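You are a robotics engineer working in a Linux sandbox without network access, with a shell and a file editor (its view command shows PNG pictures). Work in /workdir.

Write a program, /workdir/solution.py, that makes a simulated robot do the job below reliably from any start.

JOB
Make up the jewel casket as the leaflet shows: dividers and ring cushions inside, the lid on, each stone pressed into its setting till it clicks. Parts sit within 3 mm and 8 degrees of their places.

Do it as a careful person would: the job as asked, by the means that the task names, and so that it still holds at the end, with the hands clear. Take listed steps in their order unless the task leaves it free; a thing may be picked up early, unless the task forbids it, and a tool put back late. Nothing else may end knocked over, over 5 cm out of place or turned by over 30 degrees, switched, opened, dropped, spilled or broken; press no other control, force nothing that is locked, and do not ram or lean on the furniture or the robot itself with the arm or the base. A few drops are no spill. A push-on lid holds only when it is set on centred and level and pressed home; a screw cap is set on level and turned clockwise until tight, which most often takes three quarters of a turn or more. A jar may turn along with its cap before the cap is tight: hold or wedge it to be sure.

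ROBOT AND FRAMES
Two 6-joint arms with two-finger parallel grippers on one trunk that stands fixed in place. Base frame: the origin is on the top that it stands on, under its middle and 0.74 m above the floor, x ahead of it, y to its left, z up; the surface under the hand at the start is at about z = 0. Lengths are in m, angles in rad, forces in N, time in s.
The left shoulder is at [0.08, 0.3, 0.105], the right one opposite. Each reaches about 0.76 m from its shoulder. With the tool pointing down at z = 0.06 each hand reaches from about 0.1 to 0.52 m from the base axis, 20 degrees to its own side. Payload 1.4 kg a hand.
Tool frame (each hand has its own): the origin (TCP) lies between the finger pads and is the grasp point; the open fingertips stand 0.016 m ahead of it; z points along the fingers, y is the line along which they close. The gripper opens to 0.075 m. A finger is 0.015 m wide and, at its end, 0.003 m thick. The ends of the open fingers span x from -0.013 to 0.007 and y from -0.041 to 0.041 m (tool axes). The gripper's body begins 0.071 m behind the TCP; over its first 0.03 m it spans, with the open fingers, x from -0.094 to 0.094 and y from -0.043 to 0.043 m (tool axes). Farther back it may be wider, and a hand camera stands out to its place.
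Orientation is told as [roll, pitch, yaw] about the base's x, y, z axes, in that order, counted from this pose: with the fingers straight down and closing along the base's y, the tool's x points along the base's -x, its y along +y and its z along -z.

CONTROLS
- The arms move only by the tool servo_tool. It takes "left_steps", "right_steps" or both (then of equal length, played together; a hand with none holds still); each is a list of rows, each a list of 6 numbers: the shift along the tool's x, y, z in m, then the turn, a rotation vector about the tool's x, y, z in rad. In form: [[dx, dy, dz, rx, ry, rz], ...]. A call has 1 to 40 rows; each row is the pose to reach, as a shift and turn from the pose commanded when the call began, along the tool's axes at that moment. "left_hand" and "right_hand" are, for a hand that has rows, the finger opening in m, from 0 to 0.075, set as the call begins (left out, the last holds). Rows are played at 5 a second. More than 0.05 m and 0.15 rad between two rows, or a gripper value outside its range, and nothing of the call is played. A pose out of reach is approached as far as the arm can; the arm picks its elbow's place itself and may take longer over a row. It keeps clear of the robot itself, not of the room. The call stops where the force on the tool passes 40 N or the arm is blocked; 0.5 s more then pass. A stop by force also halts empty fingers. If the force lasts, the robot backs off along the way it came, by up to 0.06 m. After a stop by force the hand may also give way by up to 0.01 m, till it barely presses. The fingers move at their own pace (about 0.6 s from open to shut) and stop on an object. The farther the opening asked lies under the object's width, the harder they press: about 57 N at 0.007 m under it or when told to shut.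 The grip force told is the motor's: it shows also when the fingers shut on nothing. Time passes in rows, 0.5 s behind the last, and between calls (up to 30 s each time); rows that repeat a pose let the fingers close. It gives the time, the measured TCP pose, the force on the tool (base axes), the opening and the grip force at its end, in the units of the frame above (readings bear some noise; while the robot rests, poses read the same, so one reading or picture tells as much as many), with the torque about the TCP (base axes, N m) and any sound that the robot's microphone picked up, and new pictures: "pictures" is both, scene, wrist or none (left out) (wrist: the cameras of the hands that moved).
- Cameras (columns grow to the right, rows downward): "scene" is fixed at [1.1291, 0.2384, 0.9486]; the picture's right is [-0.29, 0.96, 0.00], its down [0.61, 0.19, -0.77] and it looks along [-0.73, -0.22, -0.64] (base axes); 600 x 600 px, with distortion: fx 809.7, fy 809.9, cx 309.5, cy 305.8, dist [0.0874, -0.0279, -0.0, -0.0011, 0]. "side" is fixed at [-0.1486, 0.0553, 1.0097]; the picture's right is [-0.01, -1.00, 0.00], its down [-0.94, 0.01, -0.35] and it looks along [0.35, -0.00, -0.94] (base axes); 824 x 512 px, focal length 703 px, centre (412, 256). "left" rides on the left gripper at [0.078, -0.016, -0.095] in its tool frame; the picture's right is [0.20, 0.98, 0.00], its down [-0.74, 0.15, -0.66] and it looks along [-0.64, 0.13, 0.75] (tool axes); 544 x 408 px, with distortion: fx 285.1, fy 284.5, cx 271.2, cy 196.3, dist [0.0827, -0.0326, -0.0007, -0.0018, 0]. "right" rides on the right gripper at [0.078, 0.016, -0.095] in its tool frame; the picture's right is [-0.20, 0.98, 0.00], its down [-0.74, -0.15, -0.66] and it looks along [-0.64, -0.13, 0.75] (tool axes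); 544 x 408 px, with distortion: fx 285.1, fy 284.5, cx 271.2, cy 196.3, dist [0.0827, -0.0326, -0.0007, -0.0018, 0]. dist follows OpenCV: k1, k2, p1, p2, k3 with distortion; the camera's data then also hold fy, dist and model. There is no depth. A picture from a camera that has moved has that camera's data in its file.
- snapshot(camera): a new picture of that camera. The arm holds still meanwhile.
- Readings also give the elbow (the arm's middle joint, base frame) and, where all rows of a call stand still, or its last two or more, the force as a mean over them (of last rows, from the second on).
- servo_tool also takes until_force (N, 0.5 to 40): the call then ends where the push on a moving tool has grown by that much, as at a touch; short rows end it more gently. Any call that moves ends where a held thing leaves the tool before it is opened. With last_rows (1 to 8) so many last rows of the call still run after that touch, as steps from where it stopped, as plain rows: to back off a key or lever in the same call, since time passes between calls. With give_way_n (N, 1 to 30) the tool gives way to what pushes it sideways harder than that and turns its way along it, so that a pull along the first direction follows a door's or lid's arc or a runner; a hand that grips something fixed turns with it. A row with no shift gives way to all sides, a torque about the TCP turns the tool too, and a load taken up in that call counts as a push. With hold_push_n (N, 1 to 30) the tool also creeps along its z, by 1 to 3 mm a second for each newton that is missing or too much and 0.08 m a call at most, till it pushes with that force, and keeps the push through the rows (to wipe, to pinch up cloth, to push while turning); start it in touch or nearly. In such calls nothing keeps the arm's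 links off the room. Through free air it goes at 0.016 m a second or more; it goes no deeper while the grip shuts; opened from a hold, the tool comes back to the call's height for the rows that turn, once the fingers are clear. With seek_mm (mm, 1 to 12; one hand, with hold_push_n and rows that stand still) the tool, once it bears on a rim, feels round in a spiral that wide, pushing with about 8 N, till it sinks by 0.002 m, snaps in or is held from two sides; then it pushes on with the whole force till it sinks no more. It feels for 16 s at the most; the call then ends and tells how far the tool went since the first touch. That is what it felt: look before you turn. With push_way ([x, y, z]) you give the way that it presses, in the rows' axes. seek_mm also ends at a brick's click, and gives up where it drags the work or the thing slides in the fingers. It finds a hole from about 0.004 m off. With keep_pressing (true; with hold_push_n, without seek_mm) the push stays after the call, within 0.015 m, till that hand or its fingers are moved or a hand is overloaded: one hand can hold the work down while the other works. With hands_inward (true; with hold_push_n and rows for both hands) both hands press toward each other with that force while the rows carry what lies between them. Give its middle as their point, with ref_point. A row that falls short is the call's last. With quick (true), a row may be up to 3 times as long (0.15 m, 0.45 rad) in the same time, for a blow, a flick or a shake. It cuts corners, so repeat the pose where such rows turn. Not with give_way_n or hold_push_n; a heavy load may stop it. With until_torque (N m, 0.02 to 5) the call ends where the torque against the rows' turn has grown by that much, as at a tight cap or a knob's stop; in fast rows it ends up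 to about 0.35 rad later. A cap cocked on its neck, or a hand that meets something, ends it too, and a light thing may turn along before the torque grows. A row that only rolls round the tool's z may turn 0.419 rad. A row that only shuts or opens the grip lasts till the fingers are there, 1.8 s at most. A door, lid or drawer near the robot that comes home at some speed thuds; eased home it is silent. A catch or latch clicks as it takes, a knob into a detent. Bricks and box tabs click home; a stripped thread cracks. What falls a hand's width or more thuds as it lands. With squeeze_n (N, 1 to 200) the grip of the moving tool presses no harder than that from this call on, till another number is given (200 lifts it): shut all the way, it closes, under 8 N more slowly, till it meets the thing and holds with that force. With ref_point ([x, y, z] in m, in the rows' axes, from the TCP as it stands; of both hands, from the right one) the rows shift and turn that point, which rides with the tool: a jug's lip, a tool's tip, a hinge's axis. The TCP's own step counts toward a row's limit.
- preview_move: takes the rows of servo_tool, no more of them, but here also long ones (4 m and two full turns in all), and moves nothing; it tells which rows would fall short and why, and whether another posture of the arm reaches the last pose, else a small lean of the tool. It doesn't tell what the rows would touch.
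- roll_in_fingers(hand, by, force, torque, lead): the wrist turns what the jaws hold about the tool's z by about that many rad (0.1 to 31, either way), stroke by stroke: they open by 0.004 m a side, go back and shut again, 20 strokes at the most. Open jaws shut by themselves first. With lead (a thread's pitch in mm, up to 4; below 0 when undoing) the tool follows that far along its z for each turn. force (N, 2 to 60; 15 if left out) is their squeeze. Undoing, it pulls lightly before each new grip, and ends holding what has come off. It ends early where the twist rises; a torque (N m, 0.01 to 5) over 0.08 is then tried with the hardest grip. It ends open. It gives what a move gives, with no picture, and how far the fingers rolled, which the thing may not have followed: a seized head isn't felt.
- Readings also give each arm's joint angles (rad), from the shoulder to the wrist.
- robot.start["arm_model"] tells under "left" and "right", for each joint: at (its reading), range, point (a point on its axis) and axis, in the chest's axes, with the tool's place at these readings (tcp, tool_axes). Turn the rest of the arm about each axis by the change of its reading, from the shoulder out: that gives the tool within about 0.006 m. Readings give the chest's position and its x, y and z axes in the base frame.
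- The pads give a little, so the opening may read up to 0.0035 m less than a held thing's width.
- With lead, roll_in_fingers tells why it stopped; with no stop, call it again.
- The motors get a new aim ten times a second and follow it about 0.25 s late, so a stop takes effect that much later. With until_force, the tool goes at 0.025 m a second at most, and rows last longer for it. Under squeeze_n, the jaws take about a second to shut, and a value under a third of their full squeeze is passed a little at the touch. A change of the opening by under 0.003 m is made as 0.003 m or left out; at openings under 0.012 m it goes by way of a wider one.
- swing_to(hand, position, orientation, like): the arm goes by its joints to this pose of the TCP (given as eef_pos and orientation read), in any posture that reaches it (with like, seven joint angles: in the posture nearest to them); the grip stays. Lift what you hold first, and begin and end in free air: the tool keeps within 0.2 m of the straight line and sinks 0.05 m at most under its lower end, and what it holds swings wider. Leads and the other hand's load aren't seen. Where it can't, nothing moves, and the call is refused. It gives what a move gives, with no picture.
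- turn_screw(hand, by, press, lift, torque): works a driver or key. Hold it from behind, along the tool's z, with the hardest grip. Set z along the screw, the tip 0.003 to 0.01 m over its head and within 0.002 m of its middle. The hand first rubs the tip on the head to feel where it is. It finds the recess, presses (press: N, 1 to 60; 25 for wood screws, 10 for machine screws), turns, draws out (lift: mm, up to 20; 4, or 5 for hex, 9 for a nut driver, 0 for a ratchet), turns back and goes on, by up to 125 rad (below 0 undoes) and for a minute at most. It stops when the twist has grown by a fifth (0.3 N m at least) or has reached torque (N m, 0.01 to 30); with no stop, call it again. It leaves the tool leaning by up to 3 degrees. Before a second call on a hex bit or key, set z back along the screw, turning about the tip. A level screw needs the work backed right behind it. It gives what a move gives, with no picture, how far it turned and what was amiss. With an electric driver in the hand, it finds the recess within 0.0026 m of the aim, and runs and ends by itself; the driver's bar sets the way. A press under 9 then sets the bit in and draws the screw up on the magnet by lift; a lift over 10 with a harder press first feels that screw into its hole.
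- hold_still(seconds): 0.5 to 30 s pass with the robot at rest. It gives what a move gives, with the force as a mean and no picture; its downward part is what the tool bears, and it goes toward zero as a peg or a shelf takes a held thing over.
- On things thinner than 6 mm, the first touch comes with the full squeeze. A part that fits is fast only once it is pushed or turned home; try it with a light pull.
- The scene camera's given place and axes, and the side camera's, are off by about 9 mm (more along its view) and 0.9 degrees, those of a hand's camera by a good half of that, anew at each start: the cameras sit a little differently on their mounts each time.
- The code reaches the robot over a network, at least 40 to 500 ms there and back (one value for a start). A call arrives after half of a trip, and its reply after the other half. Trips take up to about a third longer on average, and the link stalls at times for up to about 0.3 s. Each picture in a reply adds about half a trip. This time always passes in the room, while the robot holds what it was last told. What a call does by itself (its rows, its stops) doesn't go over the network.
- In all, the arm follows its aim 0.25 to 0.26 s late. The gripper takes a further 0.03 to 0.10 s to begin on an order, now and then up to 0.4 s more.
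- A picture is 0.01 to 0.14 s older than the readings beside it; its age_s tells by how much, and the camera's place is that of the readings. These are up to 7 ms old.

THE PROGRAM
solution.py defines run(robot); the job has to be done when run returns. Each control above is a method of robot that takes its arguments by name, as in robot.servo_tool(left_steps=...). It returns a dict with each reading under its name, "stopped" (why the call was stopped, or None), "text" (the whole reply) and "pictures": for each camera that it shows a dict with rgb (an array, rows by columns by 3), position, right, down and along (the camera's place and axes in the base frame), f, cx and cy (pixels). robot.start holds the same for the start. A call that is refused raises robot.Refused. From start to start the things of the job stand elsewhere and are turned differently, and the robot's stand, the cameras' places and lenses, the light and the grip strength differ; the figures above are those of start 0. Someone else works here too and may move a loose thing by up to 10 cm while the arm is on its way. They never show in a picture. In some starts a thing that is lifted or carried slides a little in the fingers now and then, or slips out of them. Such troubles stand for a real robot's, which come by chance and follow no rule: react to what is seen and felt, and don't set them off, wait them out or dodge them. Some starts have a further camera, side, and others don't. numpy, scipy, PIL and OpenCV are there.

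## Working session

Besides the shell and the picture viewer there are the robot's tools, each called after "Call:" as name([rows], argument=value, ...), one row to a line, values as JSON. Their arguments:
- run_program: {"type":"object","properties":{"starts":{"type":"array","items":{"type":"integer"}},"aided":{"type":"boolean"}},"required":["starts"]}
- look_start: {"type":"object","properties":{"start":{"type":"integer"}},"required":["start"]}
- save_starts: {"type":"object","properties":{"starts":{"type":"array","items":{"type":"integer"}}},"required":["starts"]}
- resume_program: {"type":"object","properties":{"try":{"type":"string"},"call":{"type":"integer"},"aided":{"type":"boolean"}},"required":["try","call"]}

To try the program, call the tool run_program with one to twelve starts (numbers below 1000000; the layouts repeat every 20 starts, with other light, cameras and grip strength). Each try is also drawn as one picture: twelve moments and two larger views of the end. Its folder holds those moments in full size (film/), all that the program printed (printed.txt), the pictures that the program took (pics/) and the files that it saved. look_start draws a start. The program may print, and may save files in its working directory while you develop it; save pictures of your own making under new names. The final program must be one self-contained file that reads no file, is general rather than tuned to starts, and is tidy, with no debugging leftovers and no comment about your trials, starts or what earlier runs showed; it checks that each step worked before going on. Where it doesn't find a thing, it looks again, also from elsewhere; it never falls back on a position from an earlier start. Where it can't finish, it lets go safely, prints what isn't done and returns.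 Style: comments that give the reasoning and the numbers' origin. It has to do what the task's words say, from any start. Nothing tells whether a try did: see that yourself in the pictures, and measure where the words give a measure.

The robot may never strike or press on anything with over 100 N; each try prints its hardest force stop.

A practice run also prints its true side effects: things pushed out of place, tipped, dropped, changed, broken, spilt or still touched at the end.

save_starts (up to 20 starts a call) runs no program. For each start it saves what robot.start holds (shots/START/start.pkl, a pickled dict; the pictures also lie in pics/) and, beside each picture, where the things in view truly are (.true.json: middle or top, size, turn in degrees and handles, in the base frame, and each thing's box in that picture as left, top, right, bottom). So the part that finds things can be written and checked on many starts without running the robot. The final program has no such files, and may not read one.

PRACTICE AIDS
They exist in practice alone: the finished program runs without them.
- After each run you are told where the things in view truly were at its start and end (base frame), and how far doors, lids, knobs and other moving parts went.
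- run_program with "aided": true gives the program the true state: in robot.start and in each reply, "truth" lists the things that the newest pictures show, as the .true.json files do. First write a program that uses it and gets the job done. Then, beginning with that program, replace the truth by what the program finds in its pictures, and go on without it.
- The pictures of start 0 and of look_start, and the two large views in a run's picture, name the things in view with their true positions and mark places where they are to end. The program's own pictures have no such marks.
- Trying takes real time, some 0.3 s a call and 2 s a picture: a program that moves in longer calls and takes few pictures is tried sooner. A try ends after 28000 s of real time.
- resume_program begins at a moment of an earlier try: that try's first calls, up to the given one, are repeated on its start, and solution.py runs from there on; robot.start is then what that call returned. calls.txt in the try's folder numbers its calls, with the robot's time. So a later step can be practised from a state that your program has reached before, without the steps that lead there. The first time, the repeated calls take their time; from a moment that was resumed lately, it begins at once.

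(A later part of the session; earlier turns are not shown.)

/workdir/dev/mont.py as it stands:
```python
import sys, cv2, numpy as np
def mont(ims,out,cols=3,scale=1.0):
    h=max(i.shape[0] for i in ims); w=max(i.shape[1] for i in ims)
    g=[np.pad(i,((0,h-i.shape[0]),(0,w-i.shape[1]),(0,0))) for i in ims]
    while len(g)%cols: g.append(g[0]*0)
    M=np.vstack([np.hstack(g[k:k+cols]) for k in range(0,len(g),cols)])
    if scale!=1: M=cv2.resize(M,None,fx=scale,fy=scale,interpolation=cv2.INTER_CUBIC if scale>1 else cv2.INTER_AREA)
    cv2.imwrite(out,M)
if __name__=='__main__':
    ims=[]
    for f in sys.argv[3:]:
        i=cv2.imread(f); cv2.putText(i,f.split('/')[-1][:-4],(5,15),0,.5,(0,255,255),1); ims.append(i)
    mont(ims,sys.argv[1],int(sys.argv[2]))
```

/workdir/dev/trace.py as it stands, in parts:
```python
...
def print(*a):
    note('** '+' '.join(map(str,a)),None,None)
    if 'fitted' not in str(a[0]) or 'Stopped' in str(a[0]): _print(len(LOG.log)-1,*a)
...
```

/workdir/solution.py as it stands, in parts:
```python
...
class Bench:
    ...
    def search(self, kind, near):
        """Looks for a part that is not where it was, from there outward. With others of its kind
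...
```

View /workdir/tmp/m.png

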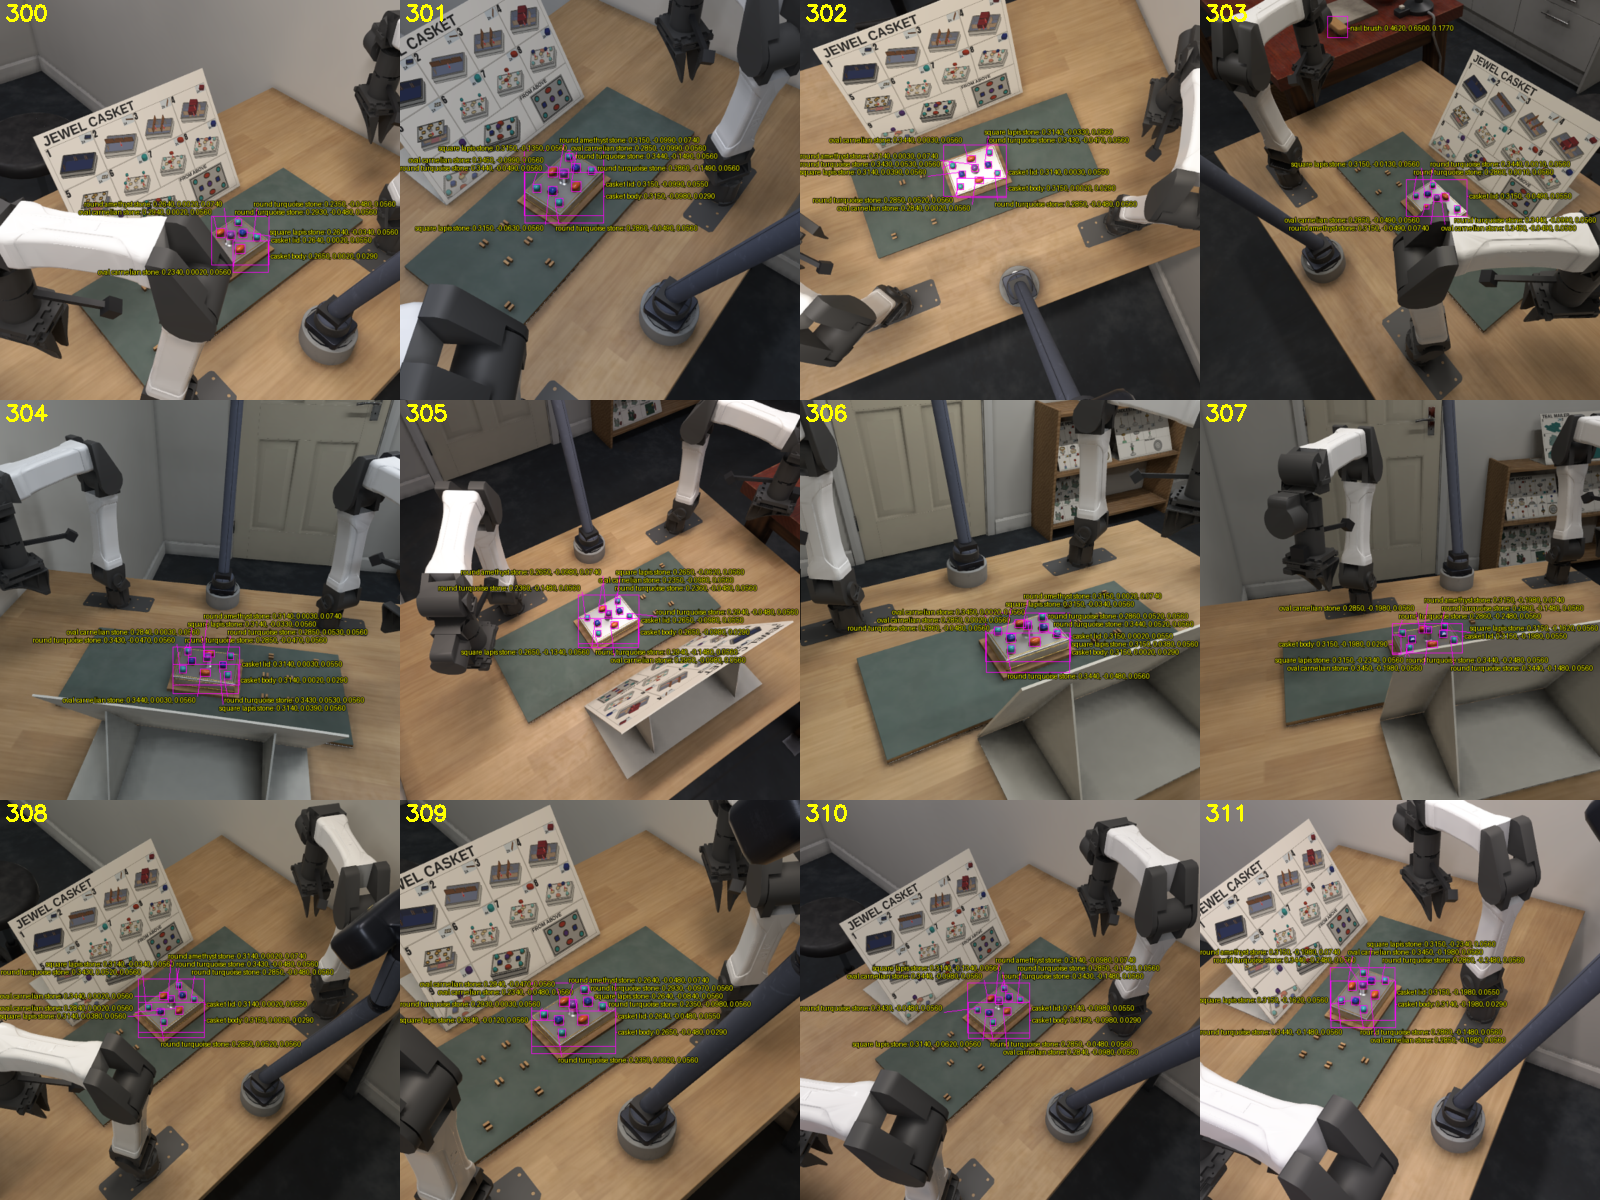

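Call:
run_program(starts=[312,313,314,315,316,317,318,319])

```text
start 312: the program ran to its end; ended at 1452 s after 923 calls; force stops 0; side effects: none; picture: runs/064_start312/film.png
truly, at the start (base frame, m): long divider middle [0.23, 0.202, 0.023], turned -90.0 degrees; short divider middle [0.325, 0.137, 0.023], turned 0.0 degrees; short divider middle [0.325, 0.192, 0.023], turned 0.0 degrees; ring cushion middle [0.411, 0.336, 0.016], turned 56.0 degrees; ring cushion middle [0.302, 0.284, 0.022], turned -46.0 degrees; casket lid middle [0.377, -0.173, 0.027], turned -90.0 degrees; round turquoise stone middle [0.144, -0.224, 0.007], turned -4.0 degrees; round turquoise stone middle [0.158, -0.141, 0.007], turned -16.0 degrees; round turquoise stone middle [0.379, -0.285, 0.019], turned -91.0 degrees; round turquoise stone middle [0.309, -0.096, 0.019], turned 104.0 degrees; oval carnelian stone middle [0.16, -0.003, 0.007], turned -66.0 degrees; oval carnelian stone middle [0.39, -0.318, 0.012], turned 93.0 degrees; square lapis stone middle [0.217, -0.336, 0.007], turned -176.0 degrees; square lapis stone middle [0.308, -0.189, 0.019], turned 41.0 degrees; round amethyst stone middle [0.285, -0.334, 0.007], turned 90.0 degrees; casket body middle [0.315, 0.002, 0.029], turned -90.0 degrees
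truly, at the end (base frame, m): long divider middle [0.314, 0.002, 0.027], turned -90.0 degrees; short divider middle [0.314, 0.024, 0.027], turned 0.0 degrees; short divider middle [0.314, -0.02, 0.027], turned 0.0 degrees; ring cushion middle [0.334, 0.002, 0.026], turned 90.0 degrees; ring cushion middle [0.294, 0.003, 0.026], turned -90.0 degrees; casket lid middle [0.315, 0.002, 0.055], turned -90.0 degrees; round turquoise stone middle [0.344, -0.048, 0.056], turned 110.0 degrees; round turquoise stone middle [0.286, 0.052, 0.056], turned 13.0 degrees; round turquoise stone middle [0.286, -0.048, 0.056], turned 110.0 degrees; round turquoise stone middle [0.344, 0.052, 0.056], turned 164.0 degrees; oval carnelian stone middle [0.285, 0.002, 0.056], turned -89.0 degrees; oval carnelian stone middle [0.345, 0.002, 0.056], turned 90.0 degrees; square lapis stone middle [0.315, 0.038, 0.056], turned -91.0 degrees; square lapis stone middle [0.315, -0.034, 0.056], turned 90.0 degrees; round amethyst stone middle [0.315, 0.002, 0.074], turned -179.0 degrees; casket body middle [0.314, 0.002, 0.029], turned -90.0 degrees
long divider: fitted
short divider: fitted
short divider: fitted
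cushion: fitted
cushion: fitted
lid: fitted
turquoise: fitted
turquoise: fitted
turquoise: fitted
turquoise: fitted
carnelian: it is no longer where it was
carnelian: fitted
carnelian: fitted
lapis: fitted
lapis: fitted
amethyst: fitted

start 313: the program ran to its end; ended at 1478 s after 908 calls; force stops 0; side effects: none; picture: runs/064_start313/film.png
truly, at the start (base frame, m): long divider middle [0.23, 0.252, 0.023], turned -90.0 degrees; short divider middle [0.325, 0.187, 0.023], turned 0.0 degrees; short divider middle [0.325, 0.242, 0.023], turned 0.0 degrees; ring cushion middle [0.274, 0.321, 0.022], turned 21.0 degrees; ring cushion middle [0.434, 0.353, 0.022], turned 13.0 degrees; casket lid middle [0.386, -0.123, 0.027], turned -114.0 degrees; round turquoise stone middle [0.234, -0.008, 0.019], turned -166.0 degrees; round turquoise stone middle [0.163, 0.073, 0.007], turned 8.0 degrees; round turquoise stone middle [0.393, -0.247, 0.019], turned 21.0 degrees; round turquoise stone middle [0.296, -0.254, 0.019], turned -147.0 degrees; oval carnelian stone middle [0.229, 0.104, 0.019], turned -178.0 degrees; oval carnelian stone middle [0.269, -0.071, 0.019], turned -13.0 degrees; square lapis stone middle [0.429, -0.279, 0.007], turned -178.0 degrees; square lapis stone middle [0.269, -0.169, 0.019], turned -163.0 degrees; round amethyst stone middle [0.201, -0.275, 0.007], turned 130.0 degrees; casket body middle [0.315, 0.052, 0.029], turned -90.0 degrees
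truly, at the end (base frame, m): long divider middle [0.314, 0.052, 0.027], turned -90.0 degrees; short divider middle [0.314, 0.03, 0.027], turned 0.0 degrees; short divider middle [0.314, 0.074, 0.027], turned 0.0 degrees; ring cushion middle [0.335, 0.053, 0.026], turned 90.0 degrees; ring cushion middle [0.294, 0.052, 0.026], turned 90.0 degrees; casket lid middle [0.314, 0.052, 0.055], turned 90.0 degrees; round turquoise stone middle [0.285, 0.002, 0.056], turned -29.0 degrees; round turquoise stone middle [0.343, 0.102, 0.056], turned 99.0 degrees; round turquoise stone middle [0.343, 0.002, 0.056], turned 31.0 degrees; round turquoise stone middle [0.285, 0.102, 0.056], turned 110.0 degrees; oval carnelian stone middle [0.344, 0.052, 0.056], turned 92.0 degrees; oval carnelian stone middle [0.284, 0.052, 0.056], turned -88.0 degrees; square lapis stone middle [0.314, 0.088, 0.056], turned 0.0 degrees; square lapis stone middle [0.314, 0.016, 0.056], turned -180.0 degrees; round amethyst stone middle [0.314, 0.052, 0.074], turned 16.0 degrees; casket body middle [0.314, 0.052, 0.029], turned -90.0 degrees
long divider: fitted
short divider: fitted
short divider: fitted
cushion: fitted
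cushion: fitted
lid: fitted
turquoise: fitted
turquoise: fitted
turquoise: fitted
turquoise: fitted
carnelian: fitted
carnelian: fitted
lapis: fitted
lapis: fitted
amethyst: fitted

start 314: the program ran to its end; ended at 1349 s after 1037 calls; force stops 0; side effects: none; picture: runs/064_start314/film.png
truly, at the start (base frame, m): long divider middle [0.23, 0.102, 0.023], turned -90.0 degrees; short divider middle [0.325, 0.037, 0.023], turned 0.0 degrees; short divider middle [0.325, 0.092, 0.023], turned 0.0 degrees; ring cushion middle [0.356, 0.169, 0.022], turned -124.0 degrees; ring cushion middle [0.368, 0.24, 0.01], turned -149.0 degrees; casket lid middle [0.377, -0.273, 0.027], turned -90.0 degrees; round turquoise stone middle [0.156, -0.219, 0.007], turned 146.0 degrees; round turquoise stone middle [0.17, -0.093, 0.007], turned -33.0 degrees; round turquoise stone middle [0.255, -0.437, 0.007], turned 21.0 degrees; round turquoise stone middle [0.223, -0.384, 0.019], turned -35.0 degrees; oval carnelian stone middle [0.156, -0.342, 0.007], turned 106.0 degrees; oval carnelian stone middle [0.202, -0.427, 0.007], turned -12.0 degrees; square lapis stone middle [0.388, -0.406, 0.019], turned -104.0 degrees; square lapis stone middle [0.349, -0.398, 0.019], turned 82.0 degrees; round amethyst stone middle [0.283, -0.291, 0.019], turned -156.0 degrees; casket leaflet middle [0.569, -0.076, 0.133], turned -95.0 degrees
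truly, at the end (base frame, m): long divider middle [0.314, -0.098, 0.027], turned -90.0 degrees; short divider middle [0.314, -0.12, 0.027], turned 0.0 degrees; short divider middle [0.315, -0.076, 0.027], turned 0.0 degrees; ring cushion middle [0.294, -0.097, 0.026], turned -91.0 degrees; ring cushion middle [0.335, -0.098, 0.026], turned -90.0 degrees; casket lid middle [0.314, -0.098, 0.055], turned -90.0 degrees; round turquoise stone middle [0.285, -0.149, 0.056], turned -154.0 degrees; round turquoise stone middle [0.343, -0.148, 0.056], turned -72.0 degrees; round turquoise stone middle [0.343, -0.048, 0.056], turned -55.0 degrees; round turquoise stone middle [0.285, -0.049, 0.056], turned -6.0 degrees; oval carnelian stone middle [0.344, -0.098, 0.056], turned 88.0 degrees; oval carnelian stone middle [0.284, -0.099, 0.056], turned 89.0 degrees; square lapis stone middle [0.314, -0.134, 0.056], turned 0.0 degrees; square lapis stone middle [0.314, -0.062, 0.056], turned 180.0 degrees; round amethyst stone middle [0.314, -0.098, 0.074], turned -98.0 degrees; casket body middle [0.315, -0.098, 0.029], turned -90.0 degrees
long divider: fitted
short divider: fitted
short divider: fitted
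cushion: fitted
cushion: fitted
lid: fitted
turquoise: it has not clicked into its setting
turquoise: it has not clicked into its setting
turquoise: fitted
turquoise: fitted
turquoise: fitted
turquoise: fitted
carnelian: fitted
carnelian: fitted
lapis: fitted
lapis: fitted
amethyst: fitted

start 315: the program ran to its end; ended at 1472 s after 1090 calls; force stops 0; side effects: none; picture: runs/064_start315/film.png
truly, at the start (base frame, m): long divider middle [0.23, 0.202, 0.023], turned -90.0 degrees; short divider middle [0.325, 0.137, 0.023], turned 0.0 degrees; short divider middle [0.325, 0.192, 0.023], turned 0.0 degrees; ring cushion middle [0.264, 0.33, 0.016], turned 12.0 degrees; ring cushion middle [0.41, 0.321, 0.018], turned -171.0 degrees; casket lid middle [0.377, -0.173, 0.027], turned -90.0 degrees; round turquoise stone middle [0.175, -0.102, 0.007], turned 17.0 degrees; round turquoise stone middle [0.164, -0.23, 0.007], turned -30.0 degrees; round turquoise stone middle [0.208, -0.284, 0.019], turned 27.0 degrees; round turquoise stone middle [0.405, -0.306, 0.019], turned -134.0 degrees; oval carnelian stone middle [0.15, -0.085, 0.007], turned 120.0 degrees; oval carnelian stone middle [0.358, -0.34, 0.007], turned -28.0 degrees; square lapis stone middle [0.314, -0.298, 0.019], turned -5.0 degrees; square lapis stone middle [0.208, -0.333, 0.007], turned 51.0 degrees; round amethyst stone middle [0.261, -0.175, 0.019], turned -87.0 degrees; casket body middle [0.315, 0.002, 0.029], turned -90.0 degrees
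truly, at the end (base frame, m): long divider middle [0.314, 0.001, 0.027], turned -90.0 degrees; short divider middle [0.314, 0.024, 0.027], turned 0.0 degrees; short divider middle [0.314, -0.021, 0.027], turned 0.0 degrees; ring cushion middle [0.294, 0.002, 0.026], turned 90.0 degrees; ring cushion middle [0.335, 0.001, 0.026], turned 89.0 degrees; casket lid middle [0.314, 0.002, 0.055], turned -90.0 degrees; round turquoise stone middle [0.343, 0.052, 0.056], turned 47.0 degrees; round turquoise stone middle [0.343, -0.048, 0.056], turned 76.0 degrees; round turquoise stone middle [0.285, 0.051, 0.056], turned 56.0 degrees; round turquoise stone middle [0.285, -0.049, 0.056], turned -46.0 degrees; oval carnelian stone middle [0.284, 0.001, 0.056], turned 94.0 degrees; oval carnelian stone middle [0.344, 0.002, 0.056], turned 87.0 degrees; square lapis stone middle [0.314, -0.034, 0.056], turned -90.0 degrees; square lapis stone middle [0.314, 0.038, 0.056], turned 90.0 degrees; round amethyst stone middle [0.314, 0.002, 0.074], turned 8.0 degrees; nail brush middle [0.462, 0.7, 0.177], turned -90.0 degrees
long divider: fitted
short divider: fitted
short divider: fitted
cushion: fitted
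cushion: fitted
lid: fitted
turquoise: fitted
turquoise: fitted
turquoise: fitted
turquoise: fitted
carnelian: fitted
carnelian: fitted
lapis: fitted
lapis: fitted
amethyst: fitted

start 316: the program ran to its end; ended at 1033 s after 868 calls; force stops 0; side effects: none; picture: runs/064_start316/film.png
truly, at the start (base frame, m): long divider middle [0.18, 0.102, 0.023], turned -90.0 degrees; short divider middle [0.275, 0.037, 0.023], turned 0.0 degrees; short divider middle [0.275, 0.092, 0.023], turned 0.0 degrees; ring cushion middle [0.294, 0.195, 0.022], turned -122.0 degrees; ring cushion middle [0.401, 0.175, 0.018], turned -5.0 degrees; casket lid middle [0.327, -0.273, 0.027], turned -90.0 degrees; round turquoise stone middle [0.169, -0.13, 0.019], turned 14.0 degrees; round turquoise stone middle [0.143, -0.189, 0.019], turned 159.0 degrees; round turquoise stone middle [0.259, -0.273, 0.019], turned 18.0 degrees; round turquoise stone middle [0.223, -0.192, 0.019], turned 118.0 degrees; oval carnelian stone middle [0.185, -0.191, 0.019], turned 92.0 degrees; oval carnelian stone middle [0.366, -0.43, 0.007], turned 38.0 degrees; square lapis stone middle [0.19, -0.435, 0.007], turned -83.0 degrees; square lapis stone middle [0.164, -0.405, 0.019], turned -117.0 degrees; round amethyst stone middle [0.325, -0.395, 0.019], turned 77.0 degrees; casket leaflet middle [0.521, -0.123, 0.133], turned -91.0 degrees
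truly, at the end (base frame, m): long divider middle [0.265, -0.098, 0.027], turned -90.0 degrees; short divider middle [0.265, -0.12, 0.027], turned 0.0 degrees; short divider middle [0.265, -0.076, 0.027], turned 0.0 degrees; ring cushion middle [0.245, -0.099, 0.026], turned 90.0 degrees; ring cushion middle [0.285, -0.099, 0.026], turned 90.0 degrees; casket lid middle [0.265, -0.098, 0.055], turned -90.0 degrees; round turquoise stone middle [0.236, -0.048, 0.056], turned -136.0 degrees; round turquoise stone middle [0.294, -0.048, 0.056], turned -115.0 degrees; round turquoise stone middle [0.236, -0.148, 0.056], turned 47.0 degrees; round turquoise stone middle [0.294, -0.148, 0.056], turned 176.0 degrees; oval carnelian stone middle [0.295, -0.098, 0.056], turned 90.0 degrees; oval carnelian stone middle [0.235, -0.098, 0.056], turned -92.0 degrees; square lapis stone middle [0.265, -0.062, 0.056], turned 0.0 degrees; square lapis stone middle [0.265, -0.134, 0.056], turned -90.0 degrees; round amethyst stone middle [0.265, -0.098, 0.074], turned 111.0 degrees; casket body middle [0.265, -0.098, 0.029], turned -90.0 degrees
long divider: fitted
short divider: fitted
short divider: fitted
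cushion: fitted
cushion: fitted
lid: fitted
turquoise: fitted
turquoise: fitted
turquoise: fitted
turquoise: fitted
carnelian: fitted
carnelian: fitted
lapis: fitted
lapis: fitted
amethyst: fitted

start 317: the program ran to its end; ended at 1226 s after 884 calls; force stops 0; side effects: none; picture: runs/064_start317/film.png
truly, at the start (base frame, m): long divider middle [0.23, 0.202, 0.023], turned -90.0 degrees; short divider middle [0.325, 0.137, 0.023], turned 0.0 degrees; short divider middle [0.325, 0.192, 0.023], turned 0.0 degrees; ring cushion middle [0.387, 0.252, 0.022], turned -2.0 degrees; ring cushion middle [0.224, 0.321, 0.019], turned 46.0 degrees; casket lid middle [0.377, -0.173, 0.027], turned -90.0 degrees; round turquoise stone middle [0.22, -0.021, 0.019], turned -65.0 degrees; round turquoise stone middle [0.197, -0.202, 0.019], turned 16.0 degrees; round turquoise stone middle [0.425, -0.299, 0.019], turned -147.0 degrees; round turquoise stone middle [0.384, -0.287, 0.019], turned -109.0 degrees; oval carnelian stone middle [0.158, -0.156, 0.007], turned -152.0 degrees; oval carnelian stone middle [0.26, -0.241, 0.019], turned 41.0 degrees; square lapis stone middle [0.342, -0.328, 0.007], turned 132.0 degrees; square lapis stone middle [0.433, -0.262, 0.019], turned -99.0 degrees; round amethyst stone middle [0.33, -0.294, 0.019], turned -5.0 degrees; casket body middle [0.315, 0.002, 0.029], turned -90.0 degrees
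truly, at the end (base frame, m): long divider middle [0.315, 0.002, 0.027], turned -90.0 degrees; short divider middle [0.315, -0.02, 0.027], turned 0.0 degrees; ring cushion middle [0.294, 0.003, 0.026], turned 90.0 degrees; ring cushion middle [0.335, 0.003, 0.026], turned 90.0 degrees; casket lid middle [0.315, 0.002, 0.055], turned -90.0 degrees; round turquoise stone middle [0.344, 0.052, 0.056], turned 99.0 degrees; round turquoise stone middle [0.286, -0.048, 0.056], turned 74.0 degrees; round turquoise stone middle [0.286, 0.052, 0.056], turned -108.0 degrees; round turquoise stone middle [0.344, -0.048, 0.056], turned -69.0 degrees; oval carnelian stone middle [0.285, 0.002, 0.056], turned 89.0 degrees; oval carnelian stone middle [0.345, 0.002, 0.056], turned 89.0 degrees; square lapis stone middle [0.315, 0.038, 0.056], turned -90.0 degrees; square lapis stone middle [0.315, -0.034, 0.056], turned 0.0 degrees; round amethyst stone middle [0.315, 0.002, 0.074], turned 154.0 degrees; casket body middle [0.315, 0.002, 0.029], turned -90.0 degrees; casket board middle [0.315, 0.002, 0.011], turned -90.0 degrees
long divider: fitted
short divider: fitted
short divider: fitted
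cushion: it is no longer where it was
cushion: fitted
cushion: fitted
lid: fitted
turquoise: fitted
turquoise: fitted
turquoise: fitted
turquoise: fitted
carnelian: fitted
carnelian: fitted
lapis: fitted
lapis: fitted
amethyst: fitted

start 318: the program ran to its end; ended at 1373 s after 1074 calls; force stops 0; side effects: none; picture: runs/064_start318/film.png
truly, at the start (base frame, m): long divider middle [0.23, 0.202, 0.023], turned -90.0 degrees; short divider middle [0.325, 0.137, 0.023], turned 0.0 degrees; short divider middle [0.325, 0.192, 0.023], turned 0.0 degrees; ring cushion middle [0.387, 0.336, 0.016], turned 132.0 degrees; ring cushion middle [0.3, 0.277, 0.022], turned -54.0 degrees; casket lid middle [0.377, -0.173, 0.027], turned -90.0 degrees; round turquoise stone middle [0.221, 0.031, 0.019], turned 86.0 degrees; round turquoise stone middle [0.197, -0.185, 0.019], turned 178.0 degrees; round turquoise stone middle [0.284, -0.213, 0.019], turned 170.0 degrees; round turquoise stone middle [0.411, -0.325, 0.007], turned 155.0 degrees; oval carnelian stone middle [0.179, 0.01, 0.007], turned -94.0 degrees; oval carnelian stone middle [0.269, -0.264, 0.019], turned 11.0 degrees; square lapis stone middle [0.26, -0.102, 0.019], turned 77.0 degrees; square lapis stone middle [0.359, -0.265, 0.019], turned 149.0 degrees; round amethyst stone middle [0.338, -0.331, 0.007], turned 26.0 degrees; casket body middle [0.315, 0.002, 0.029], turned -90.0 degrees
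truly, at the end (base frame, m): long divider middle [0.314, 0.002, 0.027], turned -90.0 degrees; short divider middle [0.314, 0.024, 0.027], turned 0.0 degrees; short divider middle [0.314, -0.02, 0.027], turned 0.0 degrees; ring cushion middle [0.335, 0.002, 0.026], turned 91.0 degrees; ring cushion middle [0.294, 0.002, 0.026], turned -90.0 degrees; casket lid middle [0.314, 0.002, 0.055], turned 90.0 degrees; round turquoise stone middle [0.285, -0.048, 0.056], turned 116.0 degrees; round turquoise stone middle [0.343, -0.048, 0.056], turned 127.0 degrees; round turquoise stone middle [0.285, 0.052, 0.056], turned -158.0 degrees; round turquoise stone middle [0.343, 0.052, 0.056], turned 51.0 degrees; oval carnelian stone middle [0.344, 0.002, 0.056], turned -89.0 degrees; oval carnelian stone middle [0.284, 0.002, 0.056], turned 88.0 degrees; square lapis stone middle [0.314, -0.034, 0.056], turned 0.0 degrees; square lapis stone middle [0.314, 0.038, 0.056], turned -180.0 degrees; round amethyst stone middle [0.314, 0.002, 0.074], turned 133.0 degrees; casket body middle [0.315, 0.002, 0.029], turned -90.0 degrees
long divider: fitted
short divider: fitted
short divider: fitted
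cushion: fitted
cushion: fitted
lid: fitted
turquoise: fitted
turquoise: fitted
turquoise: fitted
turquoise: fitted
carnelian: no sure grip was found
carnelian: fitted
carnelian: it slipped out of the fingers
carnelian: it is no longer where it was
carnelian: fitted
lapis: fitted
lapis: fitted
amethyst: fitted

start 319: the program ran to its end; ended at 1377 s after 1060 calls; force stops 0; side effects: none; picture: runs/064_start319/film.png
truly, at the start (base frame, m): long divider middle [0.18, 0.252, 0.023], turned -90.0 degrees; short divider middle [0.275, 0.187, 0.023], turned 0.0 degrees; short divider middle [0.275, 0.242, 0.023], turned 0.0 degrees; ring cushion middle [0.277, 0.389, 0.01], turned 102.0 degrees; ring cushion middle [0.384, 0.335, 0.022], turned 110.0 degrees; casket lid middle [0.327, -0.123, 0.027], turned -90.0 degrees; round turquoise stone middle [0.154, -0.024, 0.019], turned 75.0 degrees; round turquoise stone middle [0.127, -0.076, 0.007], turned 89.0 degrees; round turquoise stone middle [0.252, -0.275, 0.007], turned 29.0 degrees; round turquoise stone middle [0.27, -0.227, 0.019], turned 26.0 degrees; oval carnelian stone middle [0.105, 0.177, 0.007], turned -177.0 degrees; oval carnelian stone middle [0.225, 0.158, 0.019], turned -4.0 degrees; square lapis stone middle [0.259, -0.105, 0.019], turned -177.0 degrees; square lapis stone middle [0.343, -0.282, 0.007], turned 175.0 degrees; round amethyst stone middle [0.309, -0.273, 0.007], turned -13.0 degrees; casket body middle [0.265, 0.052, 0.029], turned -90.0 degrees
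truly, at the end (base frame, m): long divider middle [0.265, 0.052, 0.027], turned -90.0 degrees; short divider middle [0.266, 0.03, 0.027], turned 0.0 degrees; short divider middle [0.265, 0.074, 0.027], turned 0.0 degrees; ring cushion middle [0.285, 0.052, 0.026], turned 90.0 degrees; ring cushion middle [0.245, 0.053, 0.026], turned 90.0 degrees; casket lid middle [0.265, 0.052, 0.055], turned -90.0 degrees; round turquoise stone middle [0.295, 0.002, 0.056], turned -127.0 degrees; round turquoise stone middle [0.237, 0.002, 0.056], turned -136.0 degrees; round turquoise stone middle [0.294, 0.102, 0.056], turned -100.0 degrees; round turquoise stone middle [0.236, 0.102, 0.056], turned -47.0 degrees; oval carnelian stone middle [0.235, 0.052, 0.056], turned 93.0 degrees; oval carnelian stone middle [0.295, 0.052, 0.056], turned -90.0 degrees; square lapis stone middle [0.266, 0.016, 0.056], turned 90.0 degrees; square lapis stone middle [0.265, 0.088, 0.056], turned -180.0 degrees; round amethyst stone middle [0.265, 0.052, 0.074], turned -151.0 degrees; casket body middle [0.265, 0.052, 0.029], turned -90.0 degrees
long divider: fitted
short divider: fitted
short divider: fitted
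cushion: fitted
cushion: fitted
lid: fitted
turquoise: fitted
turquoise: fitted
turquoise: fitted
turquoise: fitted
carnelian: fitted
carnelian: the fingers came down on something
carnelian: fitted
lapis: fitted
lapis: fitted
amethyst: fitted
```

```bash
cd /workdir; python3 - <<'E'
import glob,cv2,sys
sys.path.insert(0,'dev')
from mont import mont
def files(r): return sorted((f for f in glob.glob(f'runs/{r}/pics/*.png') if '/000_' not in f),key=lambda f:int(f.split('/')[-1].split('_')[0]))
F=files('064_start317'); print(len(F))
ims=[]
for k in range(36,60):
    im=cv2.resize(cv2.imread(F[k])[:300],None,fx=.55,fy=.55); cv2.putText(im,str(k),(5,15),0,.5,(0,255,255),1); ims.append(im)
mont(ims,'tmp/m.png',5)
ims=[]
for r in ('063_start306','064_start314','064_start318'):
    im=cv2.imread(files(r)[-1])[:320].copy(); cv2.putText(im,r[-3:],(5,20),0,.7,(0,255,255),2); ims.append(im)
mont(ims,'tmp/m2.png',3)
E
```

```text
92
```

View /workdir/tmp/m.png

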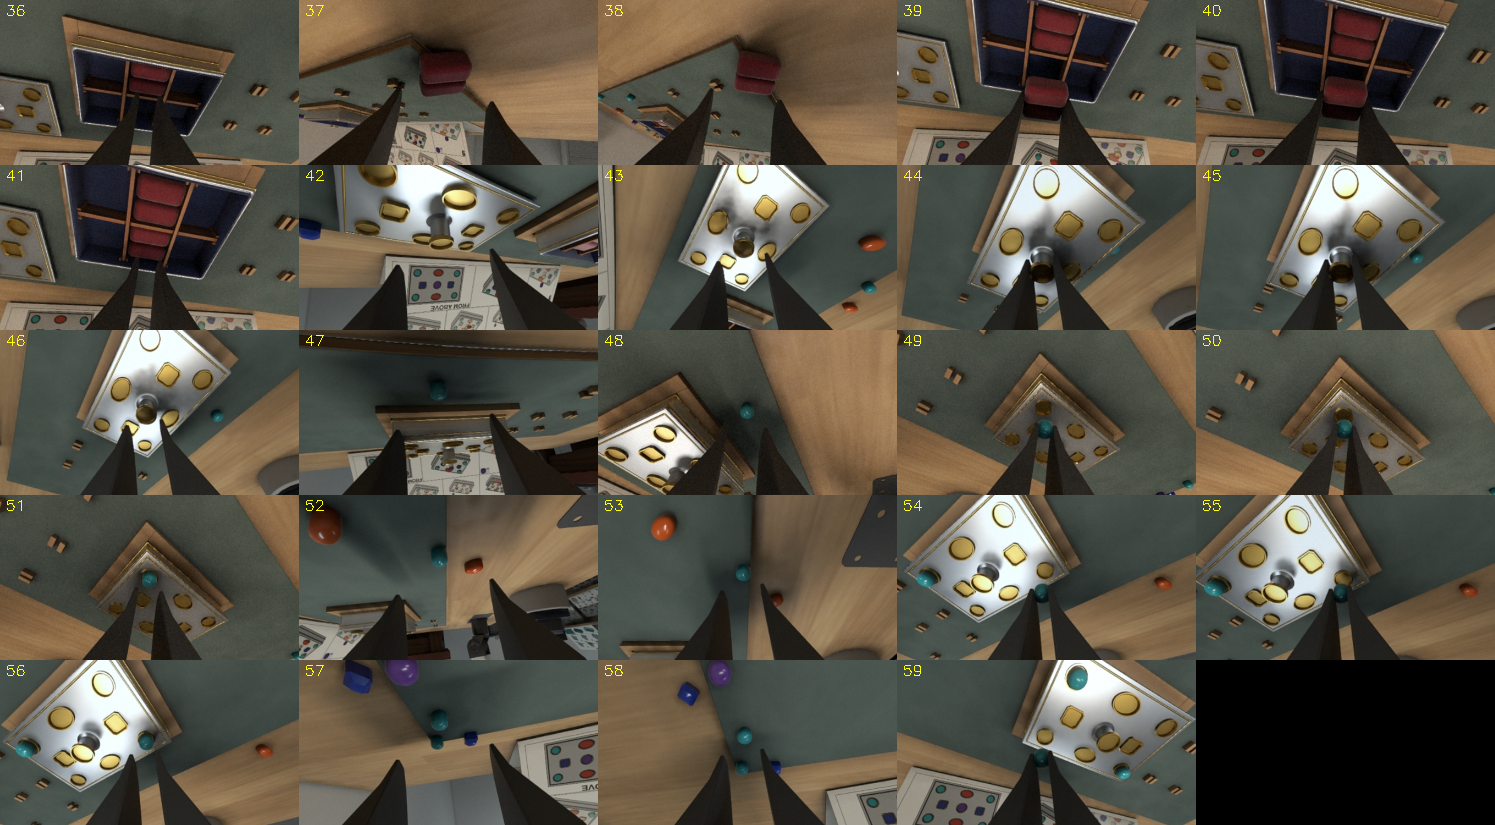

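View /workdir/tmp/m2.png

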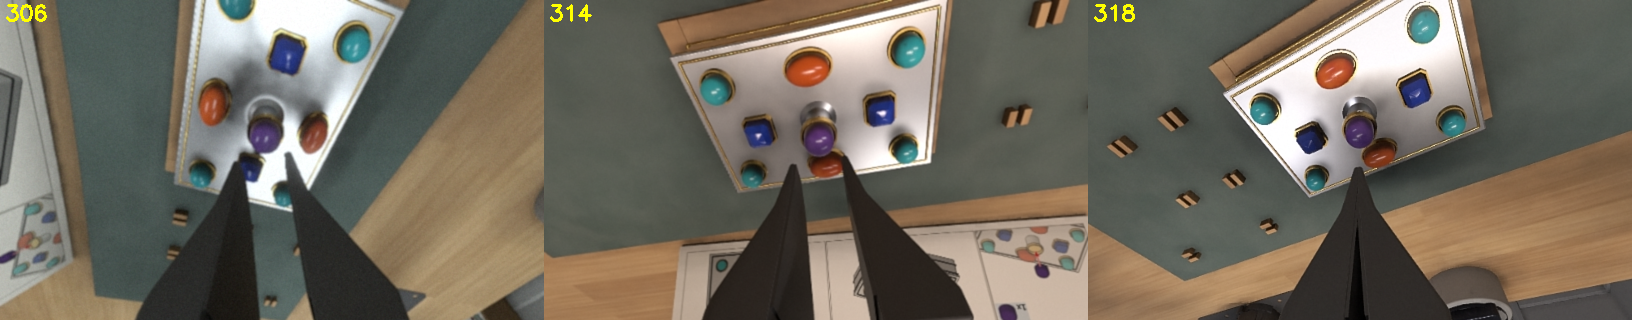

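```bash
cd /workdir; cmp solution.py tmp/final_v3.py && cmp solution.py runs/064_start319/solution.py && echo "delivered file = tried file"; python3 - <<'E'
import tokenize,re
for t in tokenize.generate_tokens(open('solution.py').readline):
    if (t.type==tokenize.COMMENT or (t.type==tokenize.STRING and t.string.startswith('"""'))) and re.search(r'\b(starts?|runs?|trials?|layouts?|earlier|practice|test\w*)\b',t.string,re.I):
        print(t.start[0],' '.join(t.string.split())[:170])
E
grep -n "open(\|pickle\|imread\|imwrite\|sleep\|truth" solution.py; cat runs/06[234]_start*/printed.txt | grep -v ": fitted" | sort | uniq -c
```

```text
delivered file = tried file
1 """Makes up the jewel casket in the leaflet's order, guided by the two hand cameras. The arms' readings are some degrees and millimetres off, while the parts fit to about
297 # counts as an edge, and a test of the colours found inside and outside.
576 # mix of the two that sets it off best from both mat and table, and a loose test that also takes in
736 """An arm's nominal kinematics in the base frame, from robot.start['arm_model']."""
1260 """The camera sits up to 2 cm off its stated place; the empty fingers show where. That is too far for one search, so the first fit starts from all round. A few more views
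      3 carnelian: it is no longer where it was
      2 carnelian: it slipped out of the fingers
      1 carnelian: no sure grip was found
      2 carnelian: the fingers came down on something
      1 cushion: it is no longer where it was
      1 cushion: the fingers came down on something
      2 turquoise: it has not clicked into its setting
      1 turquoise: it is no longer where it was
```

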